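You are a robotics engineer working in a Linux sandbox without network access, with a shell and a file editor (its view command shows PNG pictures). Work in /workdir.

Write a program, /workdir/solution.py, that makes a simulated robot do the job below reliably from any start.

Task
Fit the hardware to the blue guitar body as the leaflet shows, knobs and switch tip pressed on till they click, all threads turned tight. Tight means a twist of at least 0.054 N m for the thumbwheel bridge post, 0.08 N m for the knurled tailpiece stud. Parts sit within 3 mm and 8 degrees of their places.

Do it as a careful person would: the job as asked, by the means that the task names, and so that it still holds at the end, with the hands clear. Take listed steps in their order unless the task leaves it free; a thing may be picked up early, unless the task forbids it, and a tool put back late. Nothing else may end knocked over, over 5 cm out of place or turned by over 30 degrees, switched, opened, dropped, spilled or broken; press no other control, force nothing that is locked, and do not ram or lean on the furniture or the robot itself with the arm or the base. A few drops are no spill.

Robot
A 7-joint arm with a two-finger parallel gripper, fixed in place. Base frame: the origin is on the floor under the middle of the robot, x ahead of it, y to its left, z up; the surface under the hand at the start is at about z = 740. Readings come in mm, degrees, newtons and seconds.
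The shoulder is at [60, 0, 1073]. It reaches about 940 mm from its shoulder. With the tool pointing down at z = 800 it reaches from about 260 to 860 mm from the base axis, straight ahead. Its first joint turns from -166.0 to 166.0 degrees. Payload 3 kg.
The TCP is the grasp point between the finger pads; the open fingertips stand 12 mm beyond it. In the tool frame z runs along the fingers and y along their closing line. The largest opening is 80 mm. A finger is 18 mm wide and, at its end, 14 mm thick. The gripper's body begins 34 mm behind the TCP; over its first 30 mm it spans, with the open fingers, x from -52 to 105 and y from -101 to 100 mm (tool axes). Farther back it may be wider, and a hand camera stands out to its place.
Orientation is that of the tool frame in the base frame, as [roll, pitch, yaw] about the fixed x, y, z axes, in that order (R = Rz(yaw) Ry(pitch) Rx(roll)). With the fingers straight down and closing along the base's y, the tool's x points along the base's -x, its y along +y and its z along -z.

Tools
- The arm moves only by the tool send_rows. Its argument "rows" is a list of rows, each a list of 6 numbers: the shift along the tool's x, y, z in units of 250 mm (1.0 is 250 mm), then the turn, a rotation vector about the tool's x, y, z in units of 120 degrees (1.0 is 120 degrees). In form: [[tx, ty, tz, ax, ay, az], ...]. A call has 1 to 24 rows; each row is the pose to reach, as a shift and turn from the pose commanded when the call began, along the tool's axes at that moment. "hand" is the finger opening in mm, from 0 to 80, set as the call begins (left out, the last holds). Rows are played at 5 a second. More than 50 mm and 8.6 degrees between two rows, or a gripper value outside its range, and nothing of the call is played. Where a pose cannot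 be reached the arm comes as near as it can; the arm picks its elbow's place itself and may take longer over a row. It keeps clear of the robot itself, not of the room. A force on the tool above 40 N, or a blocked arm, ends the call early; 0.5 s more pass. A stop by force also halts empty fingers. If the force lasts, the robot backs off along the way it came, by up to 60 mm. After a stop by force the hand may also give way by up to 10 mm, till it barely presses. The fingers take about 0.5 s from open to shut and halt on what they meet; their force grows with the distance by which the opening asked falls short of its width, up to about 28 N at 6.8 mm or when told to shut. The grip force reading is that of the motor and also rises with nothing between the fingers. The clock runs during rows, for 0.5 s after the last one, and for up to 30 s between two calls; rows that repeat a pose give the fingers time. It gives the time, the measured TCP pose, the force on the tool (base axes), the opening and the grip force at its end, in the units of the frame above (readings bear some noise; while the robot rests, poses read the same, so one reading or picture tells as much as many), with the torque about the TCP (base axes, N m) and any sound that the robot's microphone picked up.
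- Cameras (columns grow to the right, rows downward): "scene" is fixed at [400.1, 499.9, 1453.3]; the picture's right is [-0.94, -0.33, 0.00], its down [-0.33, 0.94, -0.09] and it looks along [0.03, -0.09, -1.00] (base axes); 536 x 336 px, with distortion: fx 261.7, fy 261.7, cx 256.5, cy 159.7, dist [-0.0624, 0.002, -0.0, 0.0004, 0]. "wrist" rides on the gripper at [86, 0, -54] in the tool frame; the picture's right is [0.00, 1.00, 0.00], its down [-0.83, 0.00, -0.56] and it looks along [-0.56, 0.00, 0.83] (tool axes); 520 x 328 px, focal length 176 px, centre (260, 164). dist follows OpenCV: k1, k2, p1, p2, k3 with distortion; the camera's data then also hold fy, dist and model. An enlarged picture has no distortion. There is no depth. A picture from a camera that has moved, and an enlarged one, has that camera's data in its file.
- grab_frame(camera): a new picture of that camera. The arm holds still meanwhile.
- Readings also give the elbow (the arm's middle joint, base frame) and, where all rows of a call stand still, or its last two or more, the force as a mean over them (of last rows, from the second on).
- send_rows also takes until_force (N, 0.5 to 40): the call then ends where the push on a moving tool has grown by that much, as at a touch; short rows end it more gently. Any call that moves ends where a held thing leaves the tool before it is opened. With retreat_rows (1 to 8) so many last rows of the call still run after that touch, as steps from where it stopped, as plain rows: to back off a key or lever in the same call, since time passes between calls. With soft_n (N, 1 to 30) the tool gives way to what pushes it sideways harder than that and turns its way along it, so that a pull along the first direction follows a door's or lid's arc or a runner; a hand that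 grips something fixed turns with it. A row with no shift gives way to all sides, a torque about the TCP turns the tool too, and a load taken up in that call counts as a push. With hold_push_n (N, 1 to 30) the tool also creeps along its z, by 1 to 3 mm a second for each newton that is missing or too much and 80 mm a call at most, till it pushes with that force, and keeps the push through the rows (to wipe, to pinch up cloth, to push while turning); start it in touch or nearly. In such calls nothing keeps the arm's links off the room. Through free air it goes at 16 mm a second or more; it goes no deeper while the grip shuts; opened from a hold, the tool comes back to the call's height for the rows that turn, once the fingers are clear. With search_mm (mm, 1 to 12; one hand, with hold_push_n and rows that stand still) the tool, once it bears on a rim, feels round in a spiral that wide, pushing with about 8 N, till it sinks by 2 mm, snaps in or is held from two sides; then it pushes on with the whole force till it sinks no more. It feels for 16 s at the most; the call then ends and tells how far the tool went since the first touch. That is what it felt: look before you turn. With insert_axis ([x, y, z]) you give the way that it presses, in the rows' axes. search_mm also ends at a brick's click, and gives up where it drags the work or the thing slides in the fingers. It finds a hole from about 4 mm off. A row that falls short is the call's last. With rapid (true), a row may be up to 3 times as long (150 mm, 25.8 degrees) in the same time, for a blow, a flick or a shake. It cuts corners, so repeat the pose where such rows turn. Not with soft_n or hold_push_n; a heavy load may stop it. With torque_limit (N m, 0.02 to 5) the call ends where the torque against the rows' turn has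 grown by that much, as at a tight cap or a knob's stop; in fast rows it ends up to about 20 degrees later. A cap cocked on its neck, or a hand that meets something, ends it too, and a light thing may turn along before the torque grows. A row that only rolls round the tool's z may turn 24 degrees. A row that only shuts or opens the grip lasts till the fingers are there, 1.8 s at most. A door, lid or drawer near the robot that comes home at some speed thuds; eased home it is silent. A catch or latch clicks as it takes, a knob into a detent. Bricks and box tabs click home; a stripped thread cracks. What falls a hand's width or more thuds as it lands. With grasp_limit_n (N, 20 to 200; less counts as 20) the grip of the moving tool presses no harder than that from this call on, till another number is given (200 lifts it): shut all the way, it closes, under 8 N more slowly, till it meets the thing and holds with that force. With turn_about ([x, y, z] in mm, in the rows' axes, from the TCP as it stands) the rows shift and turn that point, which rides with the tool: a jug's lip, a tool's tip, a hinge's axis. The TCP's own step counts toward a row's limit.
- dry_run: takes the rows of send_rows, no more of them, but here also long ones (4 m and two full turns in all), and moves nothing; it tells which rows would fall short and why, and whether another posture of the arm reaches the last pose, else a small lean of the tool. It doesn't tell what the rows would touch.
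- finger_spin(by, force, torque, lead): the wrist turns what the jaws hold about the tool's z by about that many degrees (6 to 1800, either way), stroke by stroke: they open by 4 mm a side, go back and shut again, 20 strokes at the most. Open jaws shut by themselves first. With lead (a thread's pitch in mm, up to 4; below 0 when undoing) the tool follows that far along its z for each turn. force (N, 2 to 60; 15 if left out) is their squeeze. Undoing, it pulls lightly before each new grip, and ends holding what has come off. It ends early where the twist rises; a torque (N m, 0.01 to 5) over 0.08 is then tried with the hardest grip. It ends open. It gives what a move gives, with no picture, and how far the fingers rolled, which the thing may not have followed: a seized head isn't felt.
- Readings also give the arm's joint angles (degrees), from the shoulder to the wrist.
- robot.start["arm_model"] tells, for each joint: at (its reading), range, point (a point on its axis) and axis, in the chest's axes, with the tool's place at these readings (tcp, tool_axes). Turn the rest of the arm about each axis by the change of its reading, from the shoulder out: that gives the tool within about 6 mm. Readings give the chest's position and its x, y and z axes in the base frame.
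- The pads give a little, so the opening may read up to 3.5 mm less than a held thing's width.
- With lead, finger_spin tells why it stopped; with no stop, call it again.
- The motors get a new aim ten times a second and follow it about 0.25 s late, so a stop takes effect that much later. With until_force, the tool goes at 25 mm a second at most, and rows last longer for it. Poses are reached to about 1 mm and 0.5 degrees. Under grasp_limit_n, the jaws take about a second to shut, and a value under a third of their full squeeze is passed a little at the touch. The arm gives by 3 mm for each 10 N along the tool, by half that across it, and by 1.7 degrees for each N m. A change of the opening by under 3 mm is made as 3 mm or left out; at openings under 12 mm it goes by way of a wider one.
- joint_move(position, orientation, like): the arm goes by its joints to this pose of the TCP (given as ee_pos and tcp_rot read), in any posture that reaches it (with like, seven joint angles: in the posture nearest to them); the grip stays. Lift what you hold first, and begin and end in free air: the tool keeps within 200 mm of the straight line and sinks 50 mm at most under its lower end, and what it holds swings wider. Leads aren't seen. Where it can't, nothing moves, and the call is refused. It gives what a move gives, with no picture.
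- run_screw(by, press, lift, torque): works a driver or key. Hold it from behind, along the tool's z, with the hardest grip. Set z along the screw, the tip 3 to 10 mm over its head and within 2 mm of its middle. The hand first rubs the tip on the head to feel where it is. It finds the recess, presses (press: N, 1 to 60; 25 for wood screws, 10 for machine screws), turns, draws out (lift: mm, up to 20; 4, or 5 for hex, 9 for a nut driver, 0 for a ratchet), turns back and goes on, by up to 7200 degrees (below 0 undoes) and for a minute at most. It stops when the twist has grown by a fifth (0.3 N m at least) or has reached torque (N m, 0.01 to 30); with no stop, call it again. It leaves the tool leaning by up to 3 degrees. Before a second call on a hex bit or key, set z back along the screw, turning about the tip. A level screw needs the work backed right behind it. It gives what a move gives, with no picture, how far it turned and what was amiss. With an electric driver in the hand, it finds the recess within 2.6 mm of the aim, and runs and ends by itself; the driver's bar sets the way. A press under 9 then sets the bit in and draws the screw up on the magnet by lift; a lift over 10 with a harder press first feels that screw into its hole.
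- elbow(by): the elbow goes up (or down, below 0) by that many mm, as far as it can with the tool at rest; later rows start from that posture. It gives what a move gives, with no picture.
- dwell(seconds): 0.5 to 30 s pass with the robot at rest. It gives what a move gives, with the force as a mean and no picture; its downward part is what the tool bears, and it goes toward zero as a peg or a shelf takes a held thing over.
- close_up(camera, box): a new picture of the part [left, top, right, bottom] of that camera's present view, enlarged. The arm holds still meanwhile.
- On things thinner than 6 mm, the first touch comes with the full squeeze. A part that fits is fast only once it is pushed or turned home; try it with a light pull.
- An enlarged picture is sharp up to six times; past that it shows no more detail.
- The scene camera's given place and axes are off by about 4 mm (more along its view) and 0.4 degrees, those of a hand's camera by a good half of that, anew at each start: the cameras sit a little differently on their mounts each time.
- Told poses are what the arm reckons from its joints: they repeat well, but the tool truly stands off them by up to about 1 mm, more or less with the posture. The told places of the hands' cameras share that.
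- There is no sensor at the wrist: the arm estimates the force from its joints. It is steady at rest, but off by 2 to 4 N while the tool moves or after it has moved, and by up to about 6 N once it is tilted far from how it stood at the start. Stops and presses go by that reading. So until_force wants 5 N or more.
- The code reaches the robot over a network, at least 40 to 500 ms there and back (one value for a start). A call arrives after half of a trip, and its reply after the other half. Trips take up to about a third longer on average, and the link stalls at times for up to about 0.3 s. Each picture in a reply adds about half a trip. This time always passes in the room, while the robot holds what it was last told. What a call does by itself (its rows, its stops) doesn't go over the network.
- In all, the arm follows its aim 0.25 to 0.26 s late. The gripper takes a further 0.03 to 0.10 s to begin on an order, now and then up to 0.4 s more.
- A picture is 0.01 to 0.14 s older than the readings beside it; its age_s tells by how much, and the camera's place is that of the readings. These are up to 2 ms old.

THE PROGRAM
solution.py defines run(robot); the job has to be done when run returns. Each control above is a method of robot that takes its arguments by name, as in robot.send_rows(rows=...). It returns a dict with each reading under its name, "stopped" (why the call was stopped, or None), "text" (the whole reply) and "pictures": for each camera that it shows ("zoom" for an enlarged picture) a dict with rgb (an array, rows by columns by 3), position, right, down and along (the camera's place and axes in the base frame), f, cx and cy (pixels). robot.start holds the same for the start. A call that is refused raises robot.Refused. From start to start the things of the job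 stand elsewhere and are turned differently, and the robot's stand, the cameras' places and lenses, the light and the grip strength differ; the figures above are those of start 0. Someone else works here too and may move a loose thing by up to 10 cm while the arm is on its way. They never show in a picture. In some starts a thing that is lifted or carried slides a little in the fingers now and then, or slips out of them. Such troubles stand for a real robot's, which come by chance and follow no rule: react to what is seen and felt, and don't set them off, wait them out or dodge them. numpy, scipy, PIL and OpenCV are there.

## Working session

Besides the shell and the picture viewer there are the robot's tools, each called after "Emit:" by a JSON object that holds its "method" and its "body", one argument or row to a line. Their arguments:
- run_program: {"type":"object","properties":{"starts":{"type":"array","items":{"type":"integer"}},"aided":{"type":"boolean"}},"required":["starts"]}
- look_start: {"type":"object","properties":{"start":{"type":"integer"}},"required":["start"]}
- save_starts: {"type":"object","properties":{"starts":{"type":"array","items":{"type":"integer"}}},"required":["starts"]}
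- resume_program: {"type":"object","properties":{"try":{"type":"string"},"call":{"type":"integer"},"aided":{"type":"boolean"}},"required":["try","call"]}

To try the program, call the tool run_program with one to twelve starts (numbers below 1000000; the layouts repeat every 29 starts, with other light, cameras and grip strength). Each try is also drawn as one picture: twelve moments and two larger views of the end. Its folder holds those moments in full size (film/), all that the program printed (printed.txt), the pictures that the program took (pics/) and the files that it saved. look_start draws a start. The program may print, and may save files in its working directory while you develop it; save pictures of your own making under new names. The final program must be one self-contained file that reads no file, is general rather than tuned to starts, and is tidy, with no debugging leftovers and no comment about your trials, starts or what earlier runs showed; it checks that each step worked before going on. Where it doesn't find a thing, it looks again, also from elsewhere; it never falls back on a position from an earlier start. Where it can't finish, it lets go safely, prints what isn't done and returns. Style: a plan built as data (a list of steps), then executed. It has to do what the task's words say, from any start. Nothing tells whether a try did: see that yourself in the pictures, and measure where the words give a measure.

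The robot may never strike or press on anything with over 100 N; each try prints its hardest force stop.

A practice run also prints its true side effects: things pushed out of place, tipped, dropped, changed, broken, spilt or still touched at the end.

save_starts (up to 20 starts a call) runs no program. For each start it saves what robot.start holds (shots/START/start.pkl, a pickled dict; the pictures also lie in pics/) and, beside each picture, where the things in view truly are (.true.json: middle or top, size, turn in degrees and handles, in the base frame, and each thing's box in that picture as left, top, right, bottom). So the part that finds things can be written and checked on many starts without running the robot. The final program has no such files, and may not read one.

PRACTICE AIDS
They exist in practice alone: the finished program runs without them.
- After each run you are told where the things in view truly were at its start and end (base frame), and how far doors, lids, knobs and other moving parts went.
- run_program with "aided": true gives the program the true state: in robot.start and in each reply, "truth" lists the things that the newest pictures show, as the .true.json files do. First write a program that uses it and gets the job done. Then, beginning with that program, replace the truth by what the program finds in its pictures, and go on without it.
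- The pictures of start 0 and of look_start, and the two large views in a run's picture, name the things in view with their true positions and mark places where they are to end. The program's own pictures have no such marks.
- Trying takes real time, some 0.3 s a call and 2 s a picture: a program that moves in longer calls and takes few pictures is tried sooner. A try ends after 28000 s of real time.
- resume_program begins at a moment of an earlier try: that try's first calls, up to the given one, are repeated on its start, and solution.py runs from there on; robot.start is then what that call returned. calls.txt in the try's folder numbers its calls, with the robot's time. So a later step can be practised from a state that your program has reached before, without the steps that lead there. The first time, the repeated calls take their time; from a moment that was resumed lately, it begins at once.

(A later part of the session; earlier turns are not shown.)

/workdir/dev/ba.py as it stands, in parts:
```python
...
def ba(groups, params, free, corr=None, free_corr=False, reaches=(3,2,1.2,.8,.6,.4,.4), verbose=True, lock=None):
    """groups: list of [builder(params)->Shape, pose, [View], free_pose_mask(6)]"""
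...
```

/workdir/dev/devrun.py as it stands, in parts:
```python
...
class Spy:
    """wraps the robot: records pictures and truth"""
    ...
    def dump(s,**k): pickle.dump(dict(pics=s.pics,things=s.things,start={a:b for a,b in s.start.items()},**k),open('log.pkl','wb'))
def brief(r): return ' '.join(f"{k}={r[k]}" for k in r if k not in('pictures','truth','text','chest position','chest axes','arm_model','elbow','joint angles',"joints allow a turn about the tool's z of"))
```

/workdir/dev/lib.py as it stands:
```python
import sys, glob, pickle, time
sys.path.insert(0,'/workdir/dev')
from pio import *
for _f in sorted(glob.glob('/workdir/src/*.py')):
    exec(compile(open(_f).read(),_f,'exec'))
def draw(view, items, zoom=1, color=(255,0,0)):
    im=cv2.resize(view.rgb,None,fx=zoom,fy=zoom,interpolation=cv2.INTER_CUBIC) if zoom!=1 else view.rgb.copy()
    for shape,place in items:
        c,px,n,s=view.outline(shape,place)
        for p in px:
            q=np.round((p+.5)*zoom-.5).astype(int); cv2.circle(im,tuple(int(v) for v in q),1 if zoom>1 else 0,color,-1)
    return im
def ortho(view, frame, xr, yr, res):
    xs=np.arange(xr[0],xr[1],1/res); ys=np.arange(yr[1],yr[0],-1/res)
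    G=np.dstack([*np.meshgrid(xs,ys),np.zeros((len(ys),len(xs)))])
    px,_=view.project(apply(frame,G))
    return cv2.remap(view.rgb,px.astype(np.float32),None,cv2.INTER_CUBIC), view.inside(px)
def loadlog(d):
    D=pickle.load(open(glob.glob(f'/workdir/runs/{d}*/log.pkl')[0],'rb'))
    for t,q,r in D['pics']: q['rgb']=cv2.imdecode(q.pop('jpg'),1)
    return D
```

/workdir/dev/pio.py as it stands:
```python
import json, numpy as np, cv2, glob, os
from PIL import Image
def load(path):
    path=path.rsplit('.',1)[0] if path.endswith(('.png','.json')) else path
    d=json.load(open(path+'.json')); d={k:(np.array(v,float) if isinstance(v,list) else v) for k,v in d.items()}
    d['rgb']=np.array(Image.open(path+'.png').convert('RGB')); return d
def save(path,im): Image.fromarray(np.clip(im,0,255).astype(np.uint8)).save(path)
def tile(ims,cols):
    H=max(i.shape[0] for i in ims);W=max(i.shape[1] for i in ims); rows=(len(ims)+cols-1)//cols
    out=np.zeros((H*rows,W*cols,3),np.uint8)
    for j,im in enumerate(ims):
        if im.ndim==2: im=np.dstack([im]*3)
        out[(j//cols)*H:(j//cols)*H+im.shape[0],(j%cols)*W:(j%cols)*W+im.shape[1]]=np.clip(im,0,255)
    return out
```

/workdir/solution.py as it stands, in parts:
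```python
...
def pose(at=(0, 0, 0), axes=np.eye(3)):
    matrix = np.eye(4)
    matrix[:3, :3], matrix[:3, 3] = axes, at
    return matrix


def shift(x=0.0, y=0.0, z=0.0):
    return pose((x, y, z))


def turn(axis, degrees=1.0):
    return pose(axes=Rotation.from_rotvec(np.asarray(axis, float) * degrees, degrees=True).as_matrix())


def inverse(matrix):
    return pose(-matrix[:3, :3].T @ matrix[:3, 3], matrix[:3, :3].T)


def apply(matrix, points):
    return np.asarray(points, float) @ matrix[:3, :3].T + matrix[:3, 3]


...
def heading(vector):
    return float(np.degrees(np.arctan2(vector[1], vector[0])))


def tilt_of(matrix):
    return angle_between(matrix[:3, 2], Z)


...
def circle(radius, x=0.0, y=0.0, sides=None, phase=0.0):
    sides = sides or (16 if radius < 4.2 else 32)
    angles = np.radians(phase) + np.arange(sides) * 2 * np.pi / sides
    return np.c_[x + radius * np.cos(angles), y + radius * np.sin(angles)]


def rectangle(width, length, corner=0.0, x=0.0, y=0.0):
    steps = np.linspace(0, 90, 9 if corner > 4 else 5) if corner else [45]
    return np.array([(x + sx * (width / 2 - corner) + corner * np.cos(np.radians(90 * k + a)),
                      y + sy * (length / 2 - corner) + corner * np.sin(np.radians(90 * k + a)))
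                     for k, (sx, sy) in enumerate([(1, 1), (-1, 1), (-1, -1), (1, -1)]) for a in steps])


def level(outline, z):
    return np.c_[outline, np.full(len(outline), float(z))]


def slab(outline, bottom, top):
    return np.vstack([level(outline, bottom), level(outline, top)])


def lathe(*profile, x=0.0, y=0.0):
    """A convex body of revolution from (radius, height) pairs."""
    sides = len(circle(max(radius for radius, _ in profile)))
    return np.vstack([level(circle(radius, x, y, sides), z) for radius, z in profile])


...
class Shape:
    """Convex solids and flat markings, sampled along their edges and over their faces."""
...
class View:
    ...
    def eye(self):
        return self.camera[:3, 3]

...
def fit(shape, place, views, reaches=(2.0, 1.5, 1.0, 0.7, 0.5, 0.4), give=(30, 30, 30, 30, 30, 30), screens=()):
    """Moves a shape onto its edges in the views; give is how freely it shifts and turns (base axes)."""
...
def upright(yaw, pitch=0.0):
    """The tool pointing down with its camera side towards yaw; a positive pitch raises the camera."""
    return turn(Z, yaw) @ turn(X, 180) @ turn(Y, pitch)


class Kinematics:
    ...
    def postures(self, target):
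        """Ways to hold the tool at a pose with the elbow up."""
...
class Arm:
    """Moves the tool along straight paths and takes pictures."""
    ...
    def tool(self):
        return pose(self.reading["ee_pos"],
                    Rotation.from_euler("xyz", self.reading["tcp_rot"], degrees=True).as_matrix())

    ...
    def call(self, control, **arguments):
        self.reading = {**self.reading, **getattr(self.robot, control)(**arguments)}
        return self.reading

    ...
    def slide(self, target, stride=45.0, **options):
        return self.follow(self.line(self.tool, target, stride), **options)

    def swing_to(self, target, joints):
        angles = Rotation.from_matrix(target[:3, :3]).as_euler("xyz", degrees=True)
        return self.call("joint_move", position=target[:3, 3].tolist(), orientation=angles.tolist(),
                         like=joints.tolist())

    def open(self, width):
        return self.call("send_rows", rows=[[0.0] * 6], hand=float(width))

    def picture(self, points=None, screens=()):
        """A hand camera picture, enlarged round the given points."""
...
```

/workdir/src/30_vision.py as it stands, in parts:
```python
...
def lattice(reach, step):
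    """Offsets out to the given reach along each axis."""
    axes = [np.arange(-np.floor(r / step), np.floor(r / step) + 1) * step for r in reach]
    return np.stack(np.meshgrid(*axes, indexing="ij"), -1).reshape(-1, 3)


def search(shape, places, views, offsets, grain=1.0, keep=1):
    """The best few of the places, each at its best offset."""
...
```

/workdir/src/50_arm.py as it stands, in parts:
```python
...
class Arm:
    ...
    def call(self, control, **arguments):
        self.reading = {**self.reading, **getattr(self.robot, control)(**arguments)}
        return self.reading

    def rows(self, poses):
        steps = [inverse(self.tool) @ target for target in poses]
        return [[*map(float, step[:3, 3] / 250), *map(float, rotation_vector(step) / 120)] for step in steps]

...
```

View /tmp/a.png

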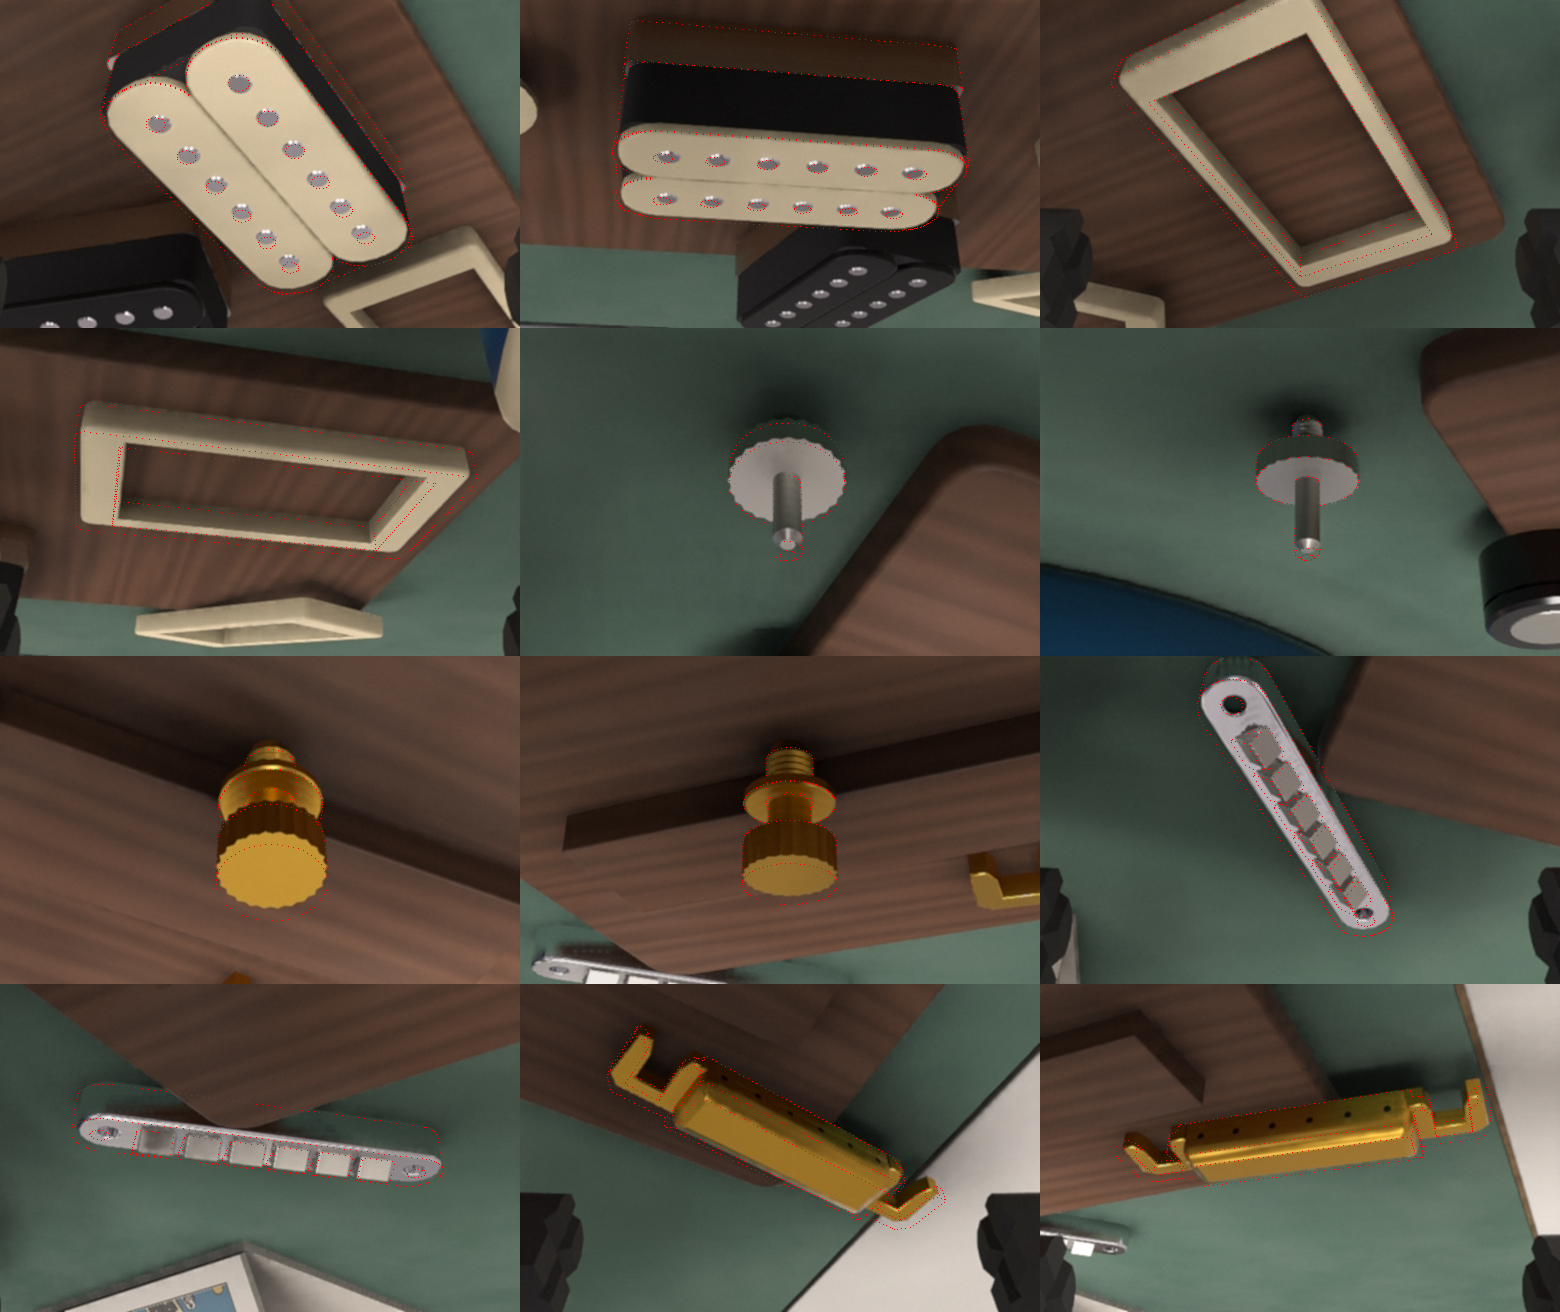

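```bash
cd /workdir; cat > src/20_models.py <<'EOF'


# ---------------------------------------------------------------------------
# What the things look like. A part's frame has z up and its origin under its middle.
# ---------------------------------------------------------------------------

def humbucker(colour):
    solids = [(slab(rectangle(38, 70, 2), 0, 10), "chrome"), (slab(rectangle(37.5, 69.5, 5), 10, 25.5), "black")]
    solids += [(slab(rectangle(18.8, 69.6, 9.39, x=x), 25.5, 27.3), colour) for x in (-9.5, 9.5)]
    poles = [(level(circle(2.2, x, 10.2 * k - 25.5), 27.6), Z, "chrome") for x in (-9.5, 9.5) for k in range(6)]
    return Shape(solids, poles)


def pickup_ring():
    rim = rectangle(49, 91, 2.5)
    solids = []
    for side in (1, -1):
        end = np.vstack([rim[rim[:, 1] * side > 0], [[24.5, 36.2 * side], [-24.5, 36.2 * side]]])
        solids += [(slab(end, 0, 7), "cream"), (slab(rectangle(4.5, 72.4, x=22.25 * side), 0, 7), "cream")]
    return Shape(solids)


def bridge_post():
    return Shape([(lathe((2.3, 0), (2.3, 7)), "chrome"), (lathe((8.25, 7), (8.25, 11)), "chrome"),
                  (lathe((2, 11), (2, 23), (1.1, 24)), "chrome")])


def tailpiece_stud():
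    return Shape([(lathe((3.8, 0), (3.8, 8)), "gold"), (lathe((7.4, 8), (7.4, 9.5)), "gold"),
                  (lathe((3.5, 9.5), (3.5, 16)), "gold"), (lathe((7.35, 16), (7.35, 23.5)), "gold")])


def bridge():
    saddles = [(np.vstack([level(rectangle(8.6, 8, y=y), 9), level(rectangle(0.6, 8, y=y), 12.6)]), "chrome")
               for y in 10.35 * np.arange(6) - 25.9]
    holes = [(level(circle(2.5, 0, y), 9), Z, None) for y in (-37, 37)]
    return Shape([(slab(rectangle(14, 88, 6.99), 0, 9), "chrome"), *saddles], holes)


def tailpiece():
    """The slots open towards +x."""
    solids = [(np.vstack([slab(rectangle(18, 64), 0, 9.7), level(rectangle(12, 60.4), 12)]), "gold")]
    hook = ([(-9, 32), (9, 32), (9, 34.3), (6, 36.3), (-9, 36.3)], [(-9, 36.3), (-5, 36.3), (-5, 45.7), (-9, 45.7)],
            [(-9, 45.7), (6, 45.7), (9, 47.7), (9, 50.7), (-5, 50.7), (-9, 47.7)])
    return Shape(solids + [(slab(np.array(piece) * (1, side), 2, 6.5), "gold") for piece in hook for side in (1, -1)])


def knob(colour):
    return Shape([(lathe((12.4, 0), (12.4, 13), (11.7, 14)), colour)], [(level(circle(8.1), 14.2), Z, "chrome")])


def switch_washer():
    return Shape([(lathe((16.9, 0), (16.9, 1.6)), "cream")], [(level(circle(6.3), 1.6), Z, None)])


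def switch_tip():
    return Shape([(lathe((4.8, 0), (5, 11), (4.2, 15), (2.6, 16.5), (0.8, 17)), "orange")])


def fingers(opening):
    """Both fingers in the tool's frame."""
    def bar(*sections):
        return np.array([(side * half, y + opening / 2, z) for half, inner, outer, z in sections
                         for side in (1, -1) for y in (inner, outer)])
    pieces = [(bar((6.2, 0.01, 8.6, 12), (8.7, 0.01, 8.55, 9.9), (8.8, 0.01, 8, -5.3)), "black"),
              (bar((6.2, 8.62, 13.3, 12), (8.7, 8.57, 13.35, 9.9), (8.8, 8.02, 13.4, -5.3)), "chrome"),
              (bar((8.6, 6.95, 14.6, -5.32), (10.7, 16.25, 24, -22.5)), "chrome"),
              (bar((10.7, 16.25, 24, -22.52), (10.7, 16.25, 24.2, -34)), "chrome")]
    return Shape([(points * (1, side, 1), material) for points, material in pieces for side in (1, -1)])


# The guitar's frame lies in its top face, with x towards the neck.
BRIDGE_CAVITY, NECK_CAVITY = (-6.5, 0), (88.5, 0)
POST_BUSHINGS, STUD_BUSHINGS = ((-48.5, 37), (-48.5, -37)), ((-96.5, 41), (-96.5, -41))
VOLUME_SHAFTS, TONE_SHAFTS = ((-46.5, -82), (-68.6, -126)), ((-118.5, -82), (-140.6, -122))
SWITCH = (138.5, 93)


def guitar_top():
    markings = [(level(rectangle(40, 72, x=x), 0), Z, None) for x, _ in (BRIDGE_CAVITY, NECK_CAVITY)]
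    for bushings, radii in ((POST_BUSHINGS, (2.45, 5.0)), (STUD_BUSHINGS, (3.9, 6.6))):
        markings += [(level(circle(radius, *at), 0.1), Z, None) for at in bushings for radius in radii]
    solids = []
    for x, y in VOLUME_SHAFTS + TONE_SHAFTS:
        solids += [(slab(circle(6.7, x, y, 6), 0, 2), "chrome"), (lathe((2.8, 2), (2.8, 11.2), (2, 12), x=x, y=y), "gold")]
    return Shape(solids, markings)
EOF
cat > dev/exp1.py <<'EOF'
def calibrate(a):
    V=[]; a.call('dwell',seconds=.5)
    for w in (0,30):
        a.open(w); v=a.picture(apply(a.tool,list(itertools.product((-10,10),(-w/2-20,w/2+20),(-20,14))))); v.camera=a.mount; V.append((v,fingers(max(a.width,0))))
    T=search(V[0][1],[np.eye(4)],[V[0][0]],lattice((7,7,7),.4),.5)[0]
    T=fit(V[0][1],T,[V[0][0]],give=(9,9,9,.01,.01,.01)); T2=fit(V[1][1],T,[V[1][0]],give=(9,9,9,.01,.01,.01),reaches=(.7,.5,.4))
    print('fingers',T[:3,3].round(2),T2[:3,3].round(2))
    a.correction=inverse(a.mount)@inverse(pose((T[:3,3]+T2[:3,3])/2))@a.mount
def run(robot):
    robot=Spy(robot); a=Arm(robot)
    def go(T):
        q=next(a.kinematics.postures(T),None)
        if q is None: print(robot.tag,'no posture'); return False
        a.swing_to(T,q); return True
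    def cam_at(c,R): return pose(np.array(c)-R[:3,:3]@a.mount[:3,3],R[:3,:3])
    def box(c,h): return np.array(c)+np.array(list(itertools.product((-h,h),(-h,h),(0,))))
    b=[t for t in robot.things if t['name']=='BODY'][0]
    B=pose([*b['centre'][:2],784])@turn(Z,b['yaw'])@shift(0,3); yaw=b['yaw']
    go(B@shift(-100,0,110)@upright(270)); robot.tag='fing'; calibrate(a); a.open(0)
    robot.tag='body'; v=a.picture(apply(B,box([-50,0,0],70)))
    B=fit(guitar_top(),B,[v],reaches=(4,3,2,1,.5,.4)); print('body',B[:3,3].round(2),tilt_of(B))
    B=pose(B[:3,3])@turn(Z,heading(B[:3,0]))
    for y,pitch,ty,h in ((270,0,60,20),(90,45,80,45),(90,60,80,50),(90,75,80,65),(270,-35,100,60),(270,-50,100,85)):
        T=B@shift(-90,ty,h)@upright(y+(20 if pitch>0 else 0),pitch)
        if not go(shift(z=50)@T): continue
        a.slide(T); r=a.slide(shift(z=-h)@T,until_force=6)
        print(pitch,'z',round(a.tool[2,3]-B[2,3],2),brief(r))
        if pitch in(60,-50): robot.tag='side'; robot.close_up(camera='scene',box=[120,130,260,280])
        a.slide(shift(z=50)@T)
    a.open(80)
    for nm,c,h in [('switch',apply(B,[138.5,93,8]),22),('tip',[645,130,757],25),('studinv',[201,523,752],22),('knoblying',[113,460,752],25),('post',[265,640,761],22),('stud',[-6,563,752],22),('bridge',[169,642,760],55),('tail',[213,758,754],60),('hb',[558,137,763],50),('wash',[512,80,757],25)]:
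        if nm=='tip': c=[t for t in robot.things if t['name']=='tip'][0]['centre']
        c=np.array(c,float); y=heading(c)+(180 if nm not in('knoblying','bridge') else 250); R=upright(y,-8); e=upright(y)[:3,0]; s=upright(y)[:3,1]; robot.tag=nm
        z=max(c[2]+135,900); go(cam_at([c[0],c[1],z],R))
        for dx,dy in((10,0),(150,0),(110,110),(110,-110)):
            a.slide(cam_at(np.array([c[0],c[1],z])+e*dx+s*dy,R)); a.call('dwell',seconds=.5); a.picture(box(c,h))
    robot.dump(corr=a.correction)
EOF
cat src/*.py dev/devrun.py dev/exp1.py > solution.py
```

```text
(no output)
```

Emit:
{"method": "run_program", "body": {
  "starts": [2],
  "aided": true
}}

```text
start 2: the program crashed; ended at 74 s after 48 calls; force stops 1, the hardest at 40 N; side effects: none; picture: runs/008_start2/film.png
truly, at the start (base frame, mm): blue guitar body middle [424.0, 406.0, 771.0], turned -42.0 degrees; cream humbucker middle [558.0, 137.0, 763.0], turned -44.0 degrees; pickup ring middle [638.0, 220.0, 752.0], turned -44.0 degrees; black humbucker middle [661.0, 75.0, 762.0], turned -55.0 degrees; pickup ring middle [757.0, 184.0, 750.0], turned -140.0 degrees; guitar bridge middle [169.0, 642.0, 760.0], turned 84.0 degrees; gold tailpiece middle [213.0, 758.0, 754.0], turned -31.0 degrees; switch washer middle [512.0, 80.0, 758.0], turned -44.0 degrees; thumbwheel bridge post middle [21.0, 593.0, 761.0], turned -1.0 degrees; knurled tailpiece stud middle [201.0, 523.0, 752.0], turned -34.0 degrees; thumbwheel bridge post middle [265.0, 640.0, 761.0], turned -106.0 degrees; knurled tailpiece stud middle [-6.0, 563.0, 752.0], turned 41.0 degrees; gold volume knob middle [41.0, 557.0, 756.0], turned -45.0 degrees; black tone knob middle [113.0, 460.0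, 752.0], turned 51.0 degrees; gold volume knob middle [74.0, 590.0, 756.0], turned -45.0 degrees; black tone knob middle [114.0, 707.0, 752.0], turned 100.0 degrees
truly, at the end (base frame, mm): blue guitar body middle [424.0, 406.0, 771.0], turned -42.0 degrees; cream humbucker middle [558.0, 137.0, 763.0], turned -44.0 degrees; pickup ring middle [638.0, 220.0, 752.0], turned -44.0 degrees; black humbucker middle [661.0, 75.0, 762.0], turned -55.0 degrees; pickup ring middle [757.0, 184.0, 750.0], turned -140.0 degrees; guitar bridge middle [169.0, 642.0, 760.0], turned 84.0 degrees; gold tailpiece middle [213.0, 758.0, 754.0], turned -31.0 degrees; switch washer middle [512.0, 80.0, 758.0], turned -44.0 degrees; thumbwheel bridge post middle [21.0, 593.0, 761.0], turned -1.0 degrees; thumbwheel bridge post middle [265.0, 640.0, 761.0], turned -106.0 degrees; knurled tailpiece stud middle [-6.0, 563.0, 752.0], turned 41.0 degrees; gold volume knob middle [41.0, 557.0, 756.0], turned -45.0 degrees; black tone knob middle [113.0, 460.0, 752.0], turned 51.0 degrees; gold volume knob middle [74.0, 590.0, 756.0], turned -45.0 degrees; black tone knob middle [114.0, 707.0, 752.0], turned 100.0 degrees; switch tip middle [649.0, 142.0, 757.0], turned -135.0 degrees
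 z 39.09 stopped=stopped in row 2: the force on the tool changed by as much as was asked; the commanded pose now lies on the row's line, as far along as the tool got t=39.7 ee_pos=[411.8, 528.4, 822.4] tcp_rot=[-180.0, -74.8, 68.2] contact_force=[1.7, 1.0, -2.8] torque=[0.3, -0.04, 0.28] width=0.0 grip_force=0.1 mean force=[1.74, 1.73, 0.92] stops so far=1, the hardest at 40 N stopped in row 1=the force on the tool passed its limit at 40 N (the readings are from after the stop); the commanded pose is now the measured one stopped in row 2=the force on the tool changed by as much as was asked; the commanded pose now lies on the row's line, as far along as the tool got
-35 z 16.09 stopped=stopped in row 2: the force on the tool changed by as much as was asked; the commanded pose now lies on the row's line, as far along as the tool got t=49.9 ee_pos=[425.6, 543.5, 799.4] tcp_rot=[179.5, 34.9, -132.0] contact_force=[1.5, 1.2, 0.7] torque=[-0.19, 0.08, 0.22] width=0.0 grip_force=0.0 mean force=[1.74, 1.73, 0.92] stops so far=1, the hardest at 40 N stopped in row 1=the force on the tool passed its limit at 40 N (the readings are from after the stop); the commanded pose is now the measured one stopped in row 2=the force on the tool changed by as much as was asked; the commanded pose now lies on the row's line, as far along as the tool got
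-50 z 77.59 stopped=None t=55.4 ee_pos=[425.3, 543.0, 860.9] tcp_rot=[180.0, 50.0, -132.1] contact_force=[2.3, 0.3, -1.6] torque=[0.17, 0.12, 0.26] width=0.0 grip_force=0.0 mean force=[1.74, 1.73, 0.92] stops so far=1, the hardest at 40 N stopped in row 1=the force on the tool passed its limit at 40 N (the readings are from after the stop); the commanded pose is now the measured one stopped in row 2=the force on the tool changed by as much as was asked; the commanded pose now lies on the row's line, as far along as the tool got out of reach, approached as far as the arm can=row 1 (row 1: joint 6 at its end (1 is at the shoulder); short by 35.0 mm and 0.0 degrees)
Traceback (most recent call last):
  File "solution.py", line 655, in run
    if nm=='tip': c=[t for t in robot.things if t['name']=='tip'][0]['centre']
                    ~~~~~~~~~~~~~~~~~~~~~~~~~~~~~~~~~~~~~~~~~~~~~^^^
IndexError: list index out of range
```

```bash
cd /workdir; head -7 runs/008_start2/printed.txt | cut -c1-330; cat runs/008_start2/calls.txt | tr '\n' ';' | cut -c1-1500; ls runs/008_start2/pics; python3 -c "
import sys; sys.path.insert(0,'dev')
from pio import *
fs=sorted(glob.glob('runs/008_start2/pics/*zoom.png'))
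save('/tmp/a.png',tile([load(f)['rgb'] for f in fs[3:]],3))"
```

```text
fingers [-2.62  1.28  5.31] [-2.45  1.31  5.17]
body [425.97 408.57 783.31] 0.23704776071537484
0 z 12.99 stopped=stopped in row 1: the force on the tool passed its limit at 40 N (the readings are from after the stop); the commanded pose is now the measured one t=12.9 ee_pos=[399.0, 513.3, 796.3] tcp_rot=[180.0, 0.1, -131.5] contact_force=[2.3, 0.4, 0.9] torque=[-0.34, 0.19, -0.02] width=0.0 grip_force=0.1 mean force=[1.74
45 z 15.79 stopped=stopped in row 2: the force on the tool changed by as much as was asked; the commanded pose now lies on the row's line, as far along as the tool got t=22.7 ee_pos=[412.2, 527.8, 799.1] tcp_rot=[179.7, -45.2, 68.4] contact_force=[2.7, 1.8, 0.8] torque=[-0.14, 0.29, 0.2] width=0.0 grip_force=0.1 mean force=[1.74
60 z 22.69 stopped=stopped in row 2: the force on the tool changed by as much as was asked; the commanded pose now lies on the row's line, as far along as the tool got t=33.0 ee_pos=[411.2, 527.9, 806.0] tcp_rot=[-179.6, -59.6, 67.9] contact_force=[1.7, 1.2, -0.2] torque=[0.1, 0.13, 0.18] width=0.0 grip_force=0.1 mean force=[1.7
75 z 39.09 stopped=stopped in row 2: the force on the tool changed by as much as was asked; the commanded pose now lies on the row's line, as far along as the tool got t=39.7 ee_pos=[411.8, 528.4, 822.4] tcp_rot=[-180.0, -74.8, 68.2] contact_force=[1.7, 1.0, -2.8] torque=[0.3, -0.04, 0.28] width=0.0 grip_force=0.1 mean force=[1.
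-35 z 16.09 stopped=stopped in row 2: the force on the tool changed by as much as was asked; the commanded pose now lies on the row's line, as far along as the tool got t=49.9 ee_pos=[425.6, 543.5, 799.4] tcp_rot=[179.5, 34.9, -132.0] contact_force=[1.5, 1.2, 0.7] torque=[-0.19, 0.08, 0.22] width=0.0 grip_force=0.0 mean force=[1
1 2.5 s joint_move;2 3.8 s dwell;3 5.2 s send_rows;4 5.5 s close_up;5 6.8 s send_rows;6 7.1 s close_up;7 8.5 s send_rows;8 8.8 s close_up;9 10.3 s joint_move;10 11.5 s send_rows;11 12.9 s send_rows;12 14.1 s send_rows;13 19.1 s joint_move;14 20.3 s send_rows;15 22.7 s send_rows;16 23.9 s send_rows;17 29.6 s joint_move;18 30.7 s send_rows;19 33.0 s send_rows;20 33.3 s close_up;21 34.7 s send_rows;22 36.2 s joint_move;23 37.4 s send_rows;24 39.7 s send_rows;25 40.8 s send_rows;26 45.6 s joint_move;27 47.0 s send_rows;28 49.9 s send_rows;29 51.3 s send_rows;30 52.9 s joint_move;31 54.1 s send_rows;32 55.4 s send_rows;33 55.7 s close_up;34 57.0 s send_rows;35 58.4 s send_rows;36 61.2 s joint_move;37 62.2 s send_rows;38 63.5 s dwell;39 63.7 s close_up;40 65.5 s send_rows;41 66.7 s dwell;42 67.0 s close_up;43 68.5 s send_rows;44 69.8 s dwell;45 70.1 s close_up;46 72.0 s send_rows;47 73.3 s dwell;48 73.6 s close_up;
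000_scene.json
000_scene.png
000_wrist.json
000_wrist.png
005_zoom.json
005_zoom.png
007_zoom.json
007_zoom.png
009_zoom.json
009_zoom.png
024_zoom.json
024_zoom.png
041_zoom.json
041_zoom.png
049_zoom.json
049_zoom.png
052_zoom.json
052_zoom.png
056_zoom.json
056_zoom.png
059_zoom.json
059_zoom.png
```

View /tmp/a.png

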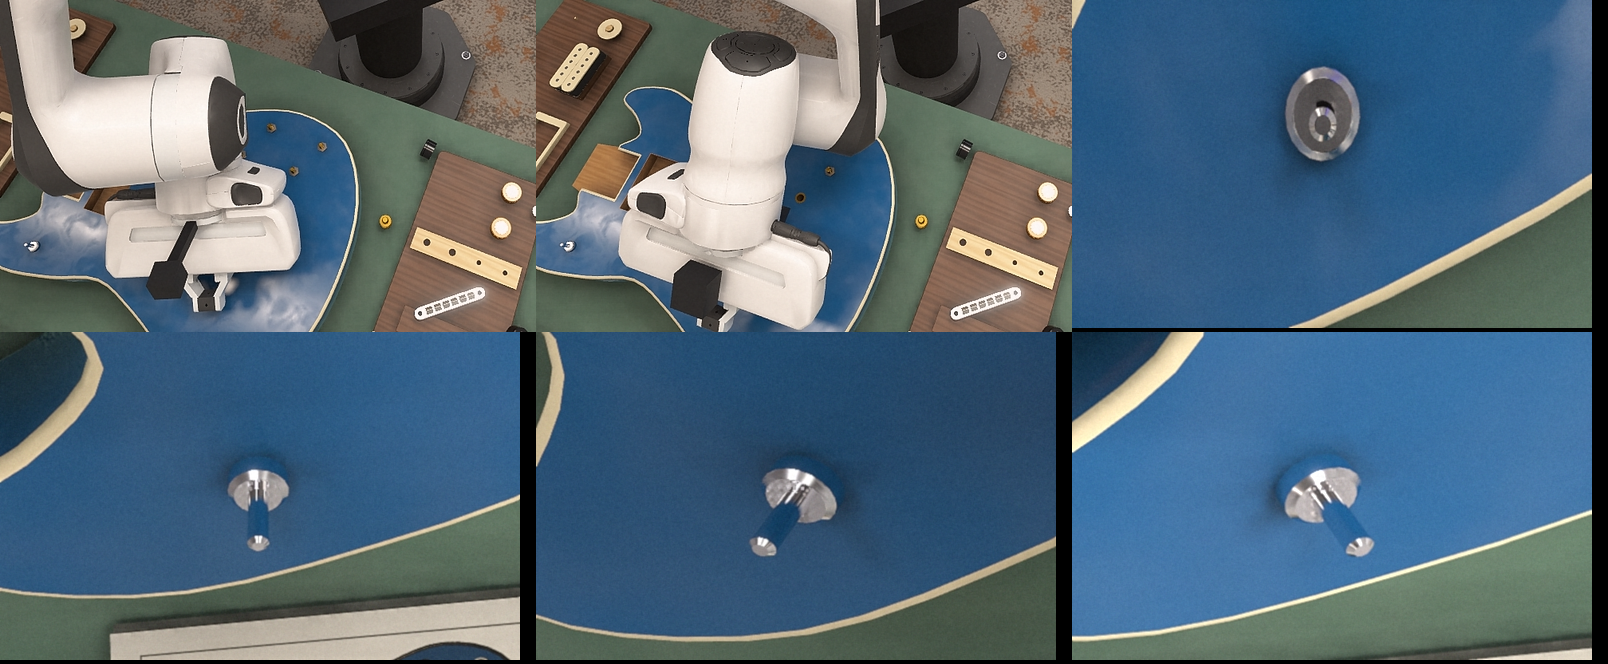

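```bash
cd /workdir
python3 - <<'EOF'
s=open('/workdir/dev/exp1.py').read()
a=s.index("    for y,pitch,ty,h in"); b=s.index("    a.open(80)")
s=s[:a]+'''    T=B@shift(-90,60,17)@upright(270); go(shift(z=50)@T)
    for stride,f in ((3,6),(1.5,6),(.7,6),(1.5,12)):
        a.slide(T); t=a.reading['t']; r=a.slide(shift(z=-10)@T,stride,until_force=f)
        print(stride,f,'z',round(a.tool[2,3]-B[2,3],2),round(r['t']-t,1),r['contact_force'],r['stopped'])
    a.slide(B@shift(-90,60,13.5)@upright(270))
    for k in range(5):
        r=a.call('send_rows',rows=[[0,0,1/250,0,0,0]]*3); print('z',round(a.tool[2,3]-B[2,3],2),r['contact_force'],r['stopped'])
    a.slide(T)
    r=a.call('send_rows',rows=[[0.]*6]*10,hold_push_n=10); print(r['text'])
    a.slide(shift(z=60)@T)
    for y,pitch,tx,ty,h in ((180,-42,-60,40,45),(180,-55,-60,40,70)):
        T=B@shift(tx,ty,h)@upright(y,pitch)
        if not go(shift(z=50)@T): continue
        a.slide(T); r=a.slide(shift(z=-h)@T,3,until_force=6)
        print(pitch,'z',round(a.tool[2,3]-B[2,3],2),r['contact_force'],r['torque'],r['stopped'])
        a.slide(shift(z=70)@T)
'''+s[b:]
s=s.replace("        if nm=='tip': c=[t for t in robot.things if t['name']=='tip'][0]['centre']\n","").replace("[645,130,757]","[649,142,757]")
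open('/workdir/dev/exp1.py','w').write(s)
s=open('/workdir/src/50_arm.py').read()
s=s.replace("self.reading = {**self.reading, **getattr(self.robot, control)(**arguments)}","self.reading = getattr(self.robot, control)(**arguments)")
open('/workdir/src/50_arm.py','w').write(s)
EOF
cat src/*.py dev/devrun.py dev/exp1.py > solution.py
```

```text
(no output)
```

Emit:
{"method": "run_program", "body": {
  "starts": [2],
  "aided": true
}}

```text
start 2: the program ran to its end; ended at 211 s after 164 calls; force stops 0; side effects: none; picture: runs/009_start2/film.png
truly, at the start (base frame, mm): blue guitar body middle [424.0, 406.0, 771.0], turned -42.0 degrees; cream humbucker middle [558.0, 137.0, 763.0], turned -44.0 degrees; pickup ring middle [638.0, 220.0, 752.0], turned -44.0 degrees; black humbucker middle [661.0, 75.0, 762.0], turned -55.0 degrees; pickup ring middle [757.0, 184.0, 750.0], turned -140.0 degrees; guitar bridge middle [169.0, 642.0, 760.0], turned 84.0 degrees; gold tailpiece middle [213.0, 758.0, 754.0], turned -31.0 degrees; switch washer middle [512.0, 80.0, 758.0], turned -44.0 degrees; thumbwheel bridge post middle [21.0, 593.0, 761.0], turned -1.0 degrees; knurled tailpiece stud middle [201.0, 523.0, 752.0], turned -34.0 degrees; thumbwheel bridge post middle [265.0, 640.0, 761.0], turned -106.0 degrees; knurled tailpiece stud middle [-6.0, 563.0, 752.0], turned 41.0 degrees; gold volume knob middle [41.0, 557.0, 756.0], turned -45.0 degrees; black tone knob middle [113.0, 460.0, 752.0], turned 51.0 degrees; gold volume knob middle [74.0, 590.0, 756.0], turned -45.0 degrees; black tone knob middle [114.0, 707.0, 752.0], turned 100.0 degrees
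truly, at the end (base frame, mm): blue guitar body middle [424.0, 407.0, 771.0], turned -42.0 degrees; cream humbucker middle [558.0, 137.0, 763.0], turned -44.0 degrees; pickup ring middle [638.0, 220.0, 752.0], turned -44.0 degrees; black humbucker middle [661.0, 75.0, 762.0], turned -55.0 degrees; pickup ring middle [757.0, 184.0, 750.0], turned -140.0 degrees; guitar bridge middle [169.0, 642.0, 760.0], turned 84.0 degrees; gold tailpiece middle [213.0, 758.0, 754.0], turned -31.0 degrees; switch washer middle [512.0, 80.0, 758.0], turned -44.0 degrees; thumbwheel bridge post middle [21.0, 593.0, 761.0], turned -1.0 degrees; thumbwheel bridge post middle [265.0, 640.0, 761.0], turned -106.0 degrees; knurled tailpiece stud middle [-6.0, 563.0, 752.0], turned 41.0 degrees; gold volume knob middle [41.0, 557.0, 756.0], turned -45.0 degrees; black tone knob middle [113.0, 460.0, 752.0], turned 51.0 degrees; gold volume knob middle [74.0, 590.0, 756.0], turned -45.0 degrees; black tone knob middle [114.0, 707.0, 752.0], turned 100.0 degrees; pickup parts board middle [608.0, 137.0, 750.0], turned -44.0 degrees
fingers [-2.61  1.29  5.3 ] [-2.37  1.32  5.07]
body [425.89 408.36 783.31] 0.26412866719757483
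3 6 z 13.09 1.6 [1.6, 0.5, -1.2] stopped in row 4: the force on the tool changed by as much as was asked; the commanded pose now lies on the row's line, as far along as the tool got
1.5 6 z 12.99 2.0 [1.3, 0.6, 0.3] stopped in row 6: the force on the tool changed by as much as was asked; the commanded pose now lies on the row's line, as far along as the tool got
0.7 6 z 12.99 2.7 [1.4, 0.8, 0.6] stopped in row 10: the force on the tool changed by as much as was asked; the commanded pose now lies on the row's line, as far along as the tool got
1.5 12 z 13.09 2.2 [2.0, -0.3, 2.3] stopped in row 7: the force on the tool changed by as much as was asked; the commanded pose now lies on the row's line, as far along as the tool got
z 12.99 [1.6, -0.8, 5.3] None
z 12.99 [1.2, -1.5, 7.3] None
z 12.99 [0.6, -2.4, 9.4] None
z 12.99 [0.0, -3.2, 11.5] None
z 12.99 [-0.5, -3.9, 13.6] None
t: 34.9
ee_pos: [398.6, 513.2, 796.3]
tcp_rot: [-180.0, 0.0, -132.1]
contact_force: [0.4, -2.2, 10.0]
mean force: [0.47, -2.18, 9.7]
torque: [0.02, 0.18, 0.13]
width: 0.0
grip_force: 29.7
joint angles: [56.6, 35.5, 0.0, 112.0, 0.0, 32.5, 8.8]
elbow: [198.1, 208.9, 1282.0]
joints allow a turn about the tool's z of: [140.0, -250.0]
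chest position: [0.0, -0.2, 1073.0]
chest axes: [[1.0, 0.0, 0.0001], [0.0, 1.0, 0.0002], [-0.0001, -0.0002, 1.0]]
-42 z 27.29 [-0.8, -1.0, 0.6] [0.2, 0.14, 0.24] stopped in row 9: the force on the tool changed by as much as was asked; the commanded pose now lies on the row's line, as far along as the tool got
-55 z 50.19 [0.6, -0.2, 0.5] [0.05, -0.13, 0.26] stopped in row 9: the force on the tool changed by as much as was asked; the commanded pose now lies on the row's line, as far along as the tool got
tail no posture
```

```bash
cd /workdir; head -12 runs/009_start2/printed.txt | cut -c1-200; cat > /tmp/t.py <<'EOF'
exec(open('/workdir/dev/lib.py').read())
D=loadlog('009')
ims=[q['rgb'][:,100:420] for t,q,r in D['pics'] if t in('tip','studinv','knoblying','wash')]
save('/tmp/a.png',tile(ims[1:4]+ims[5:8]+ims[9:12]+ims[13:16],6))
EOF
python3 /tmp/t.py
```

```text
fingers [-2.61  1.29  5.3 ] [-2.37  1.32  5.07]
body [425.89 408.36 783.31] 0.26412866719757483
3 6 z 13.09 1.6 [1.6, 0.5, -1.2] stopped in row 4: the force on the tool changed by as much as was asked; the commanded pose now lies on the row's line, as far along as the tool got
1.5 6 z 12.99 2.0 [1.3, 0.6, 0.3] stopped in row 6: the force on the tool changed by as much as was asked; the commanded pose now lies on the row's line, as far along as the tool got
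0.7 6 z 12.99 2.7 [1.4, 0.8, 0.6] stopped in row 10: the force on the tool changed by as much as was asked; the commanded pose now lies on the row's line, as far along as the tool got
1.5 12 z 13.09 2.2 [2.0, -0.3, 2.3] stopped in row 7: the force on the tool changed by as much as was asked; the commanded pose now lies on the row's line, as far along as the tool got
z 12.99 [1.6, -0.8, 5.3] None
z 12.99 [1.2, -1.5, 7.3] None
z 12.99 [0.6, -2.4, 9.4] None
z 12.99 [0.0, -3.2, 11.5] None
z 12.99 [-0.5, -3.9, 13.6] None
t: 34.9
```

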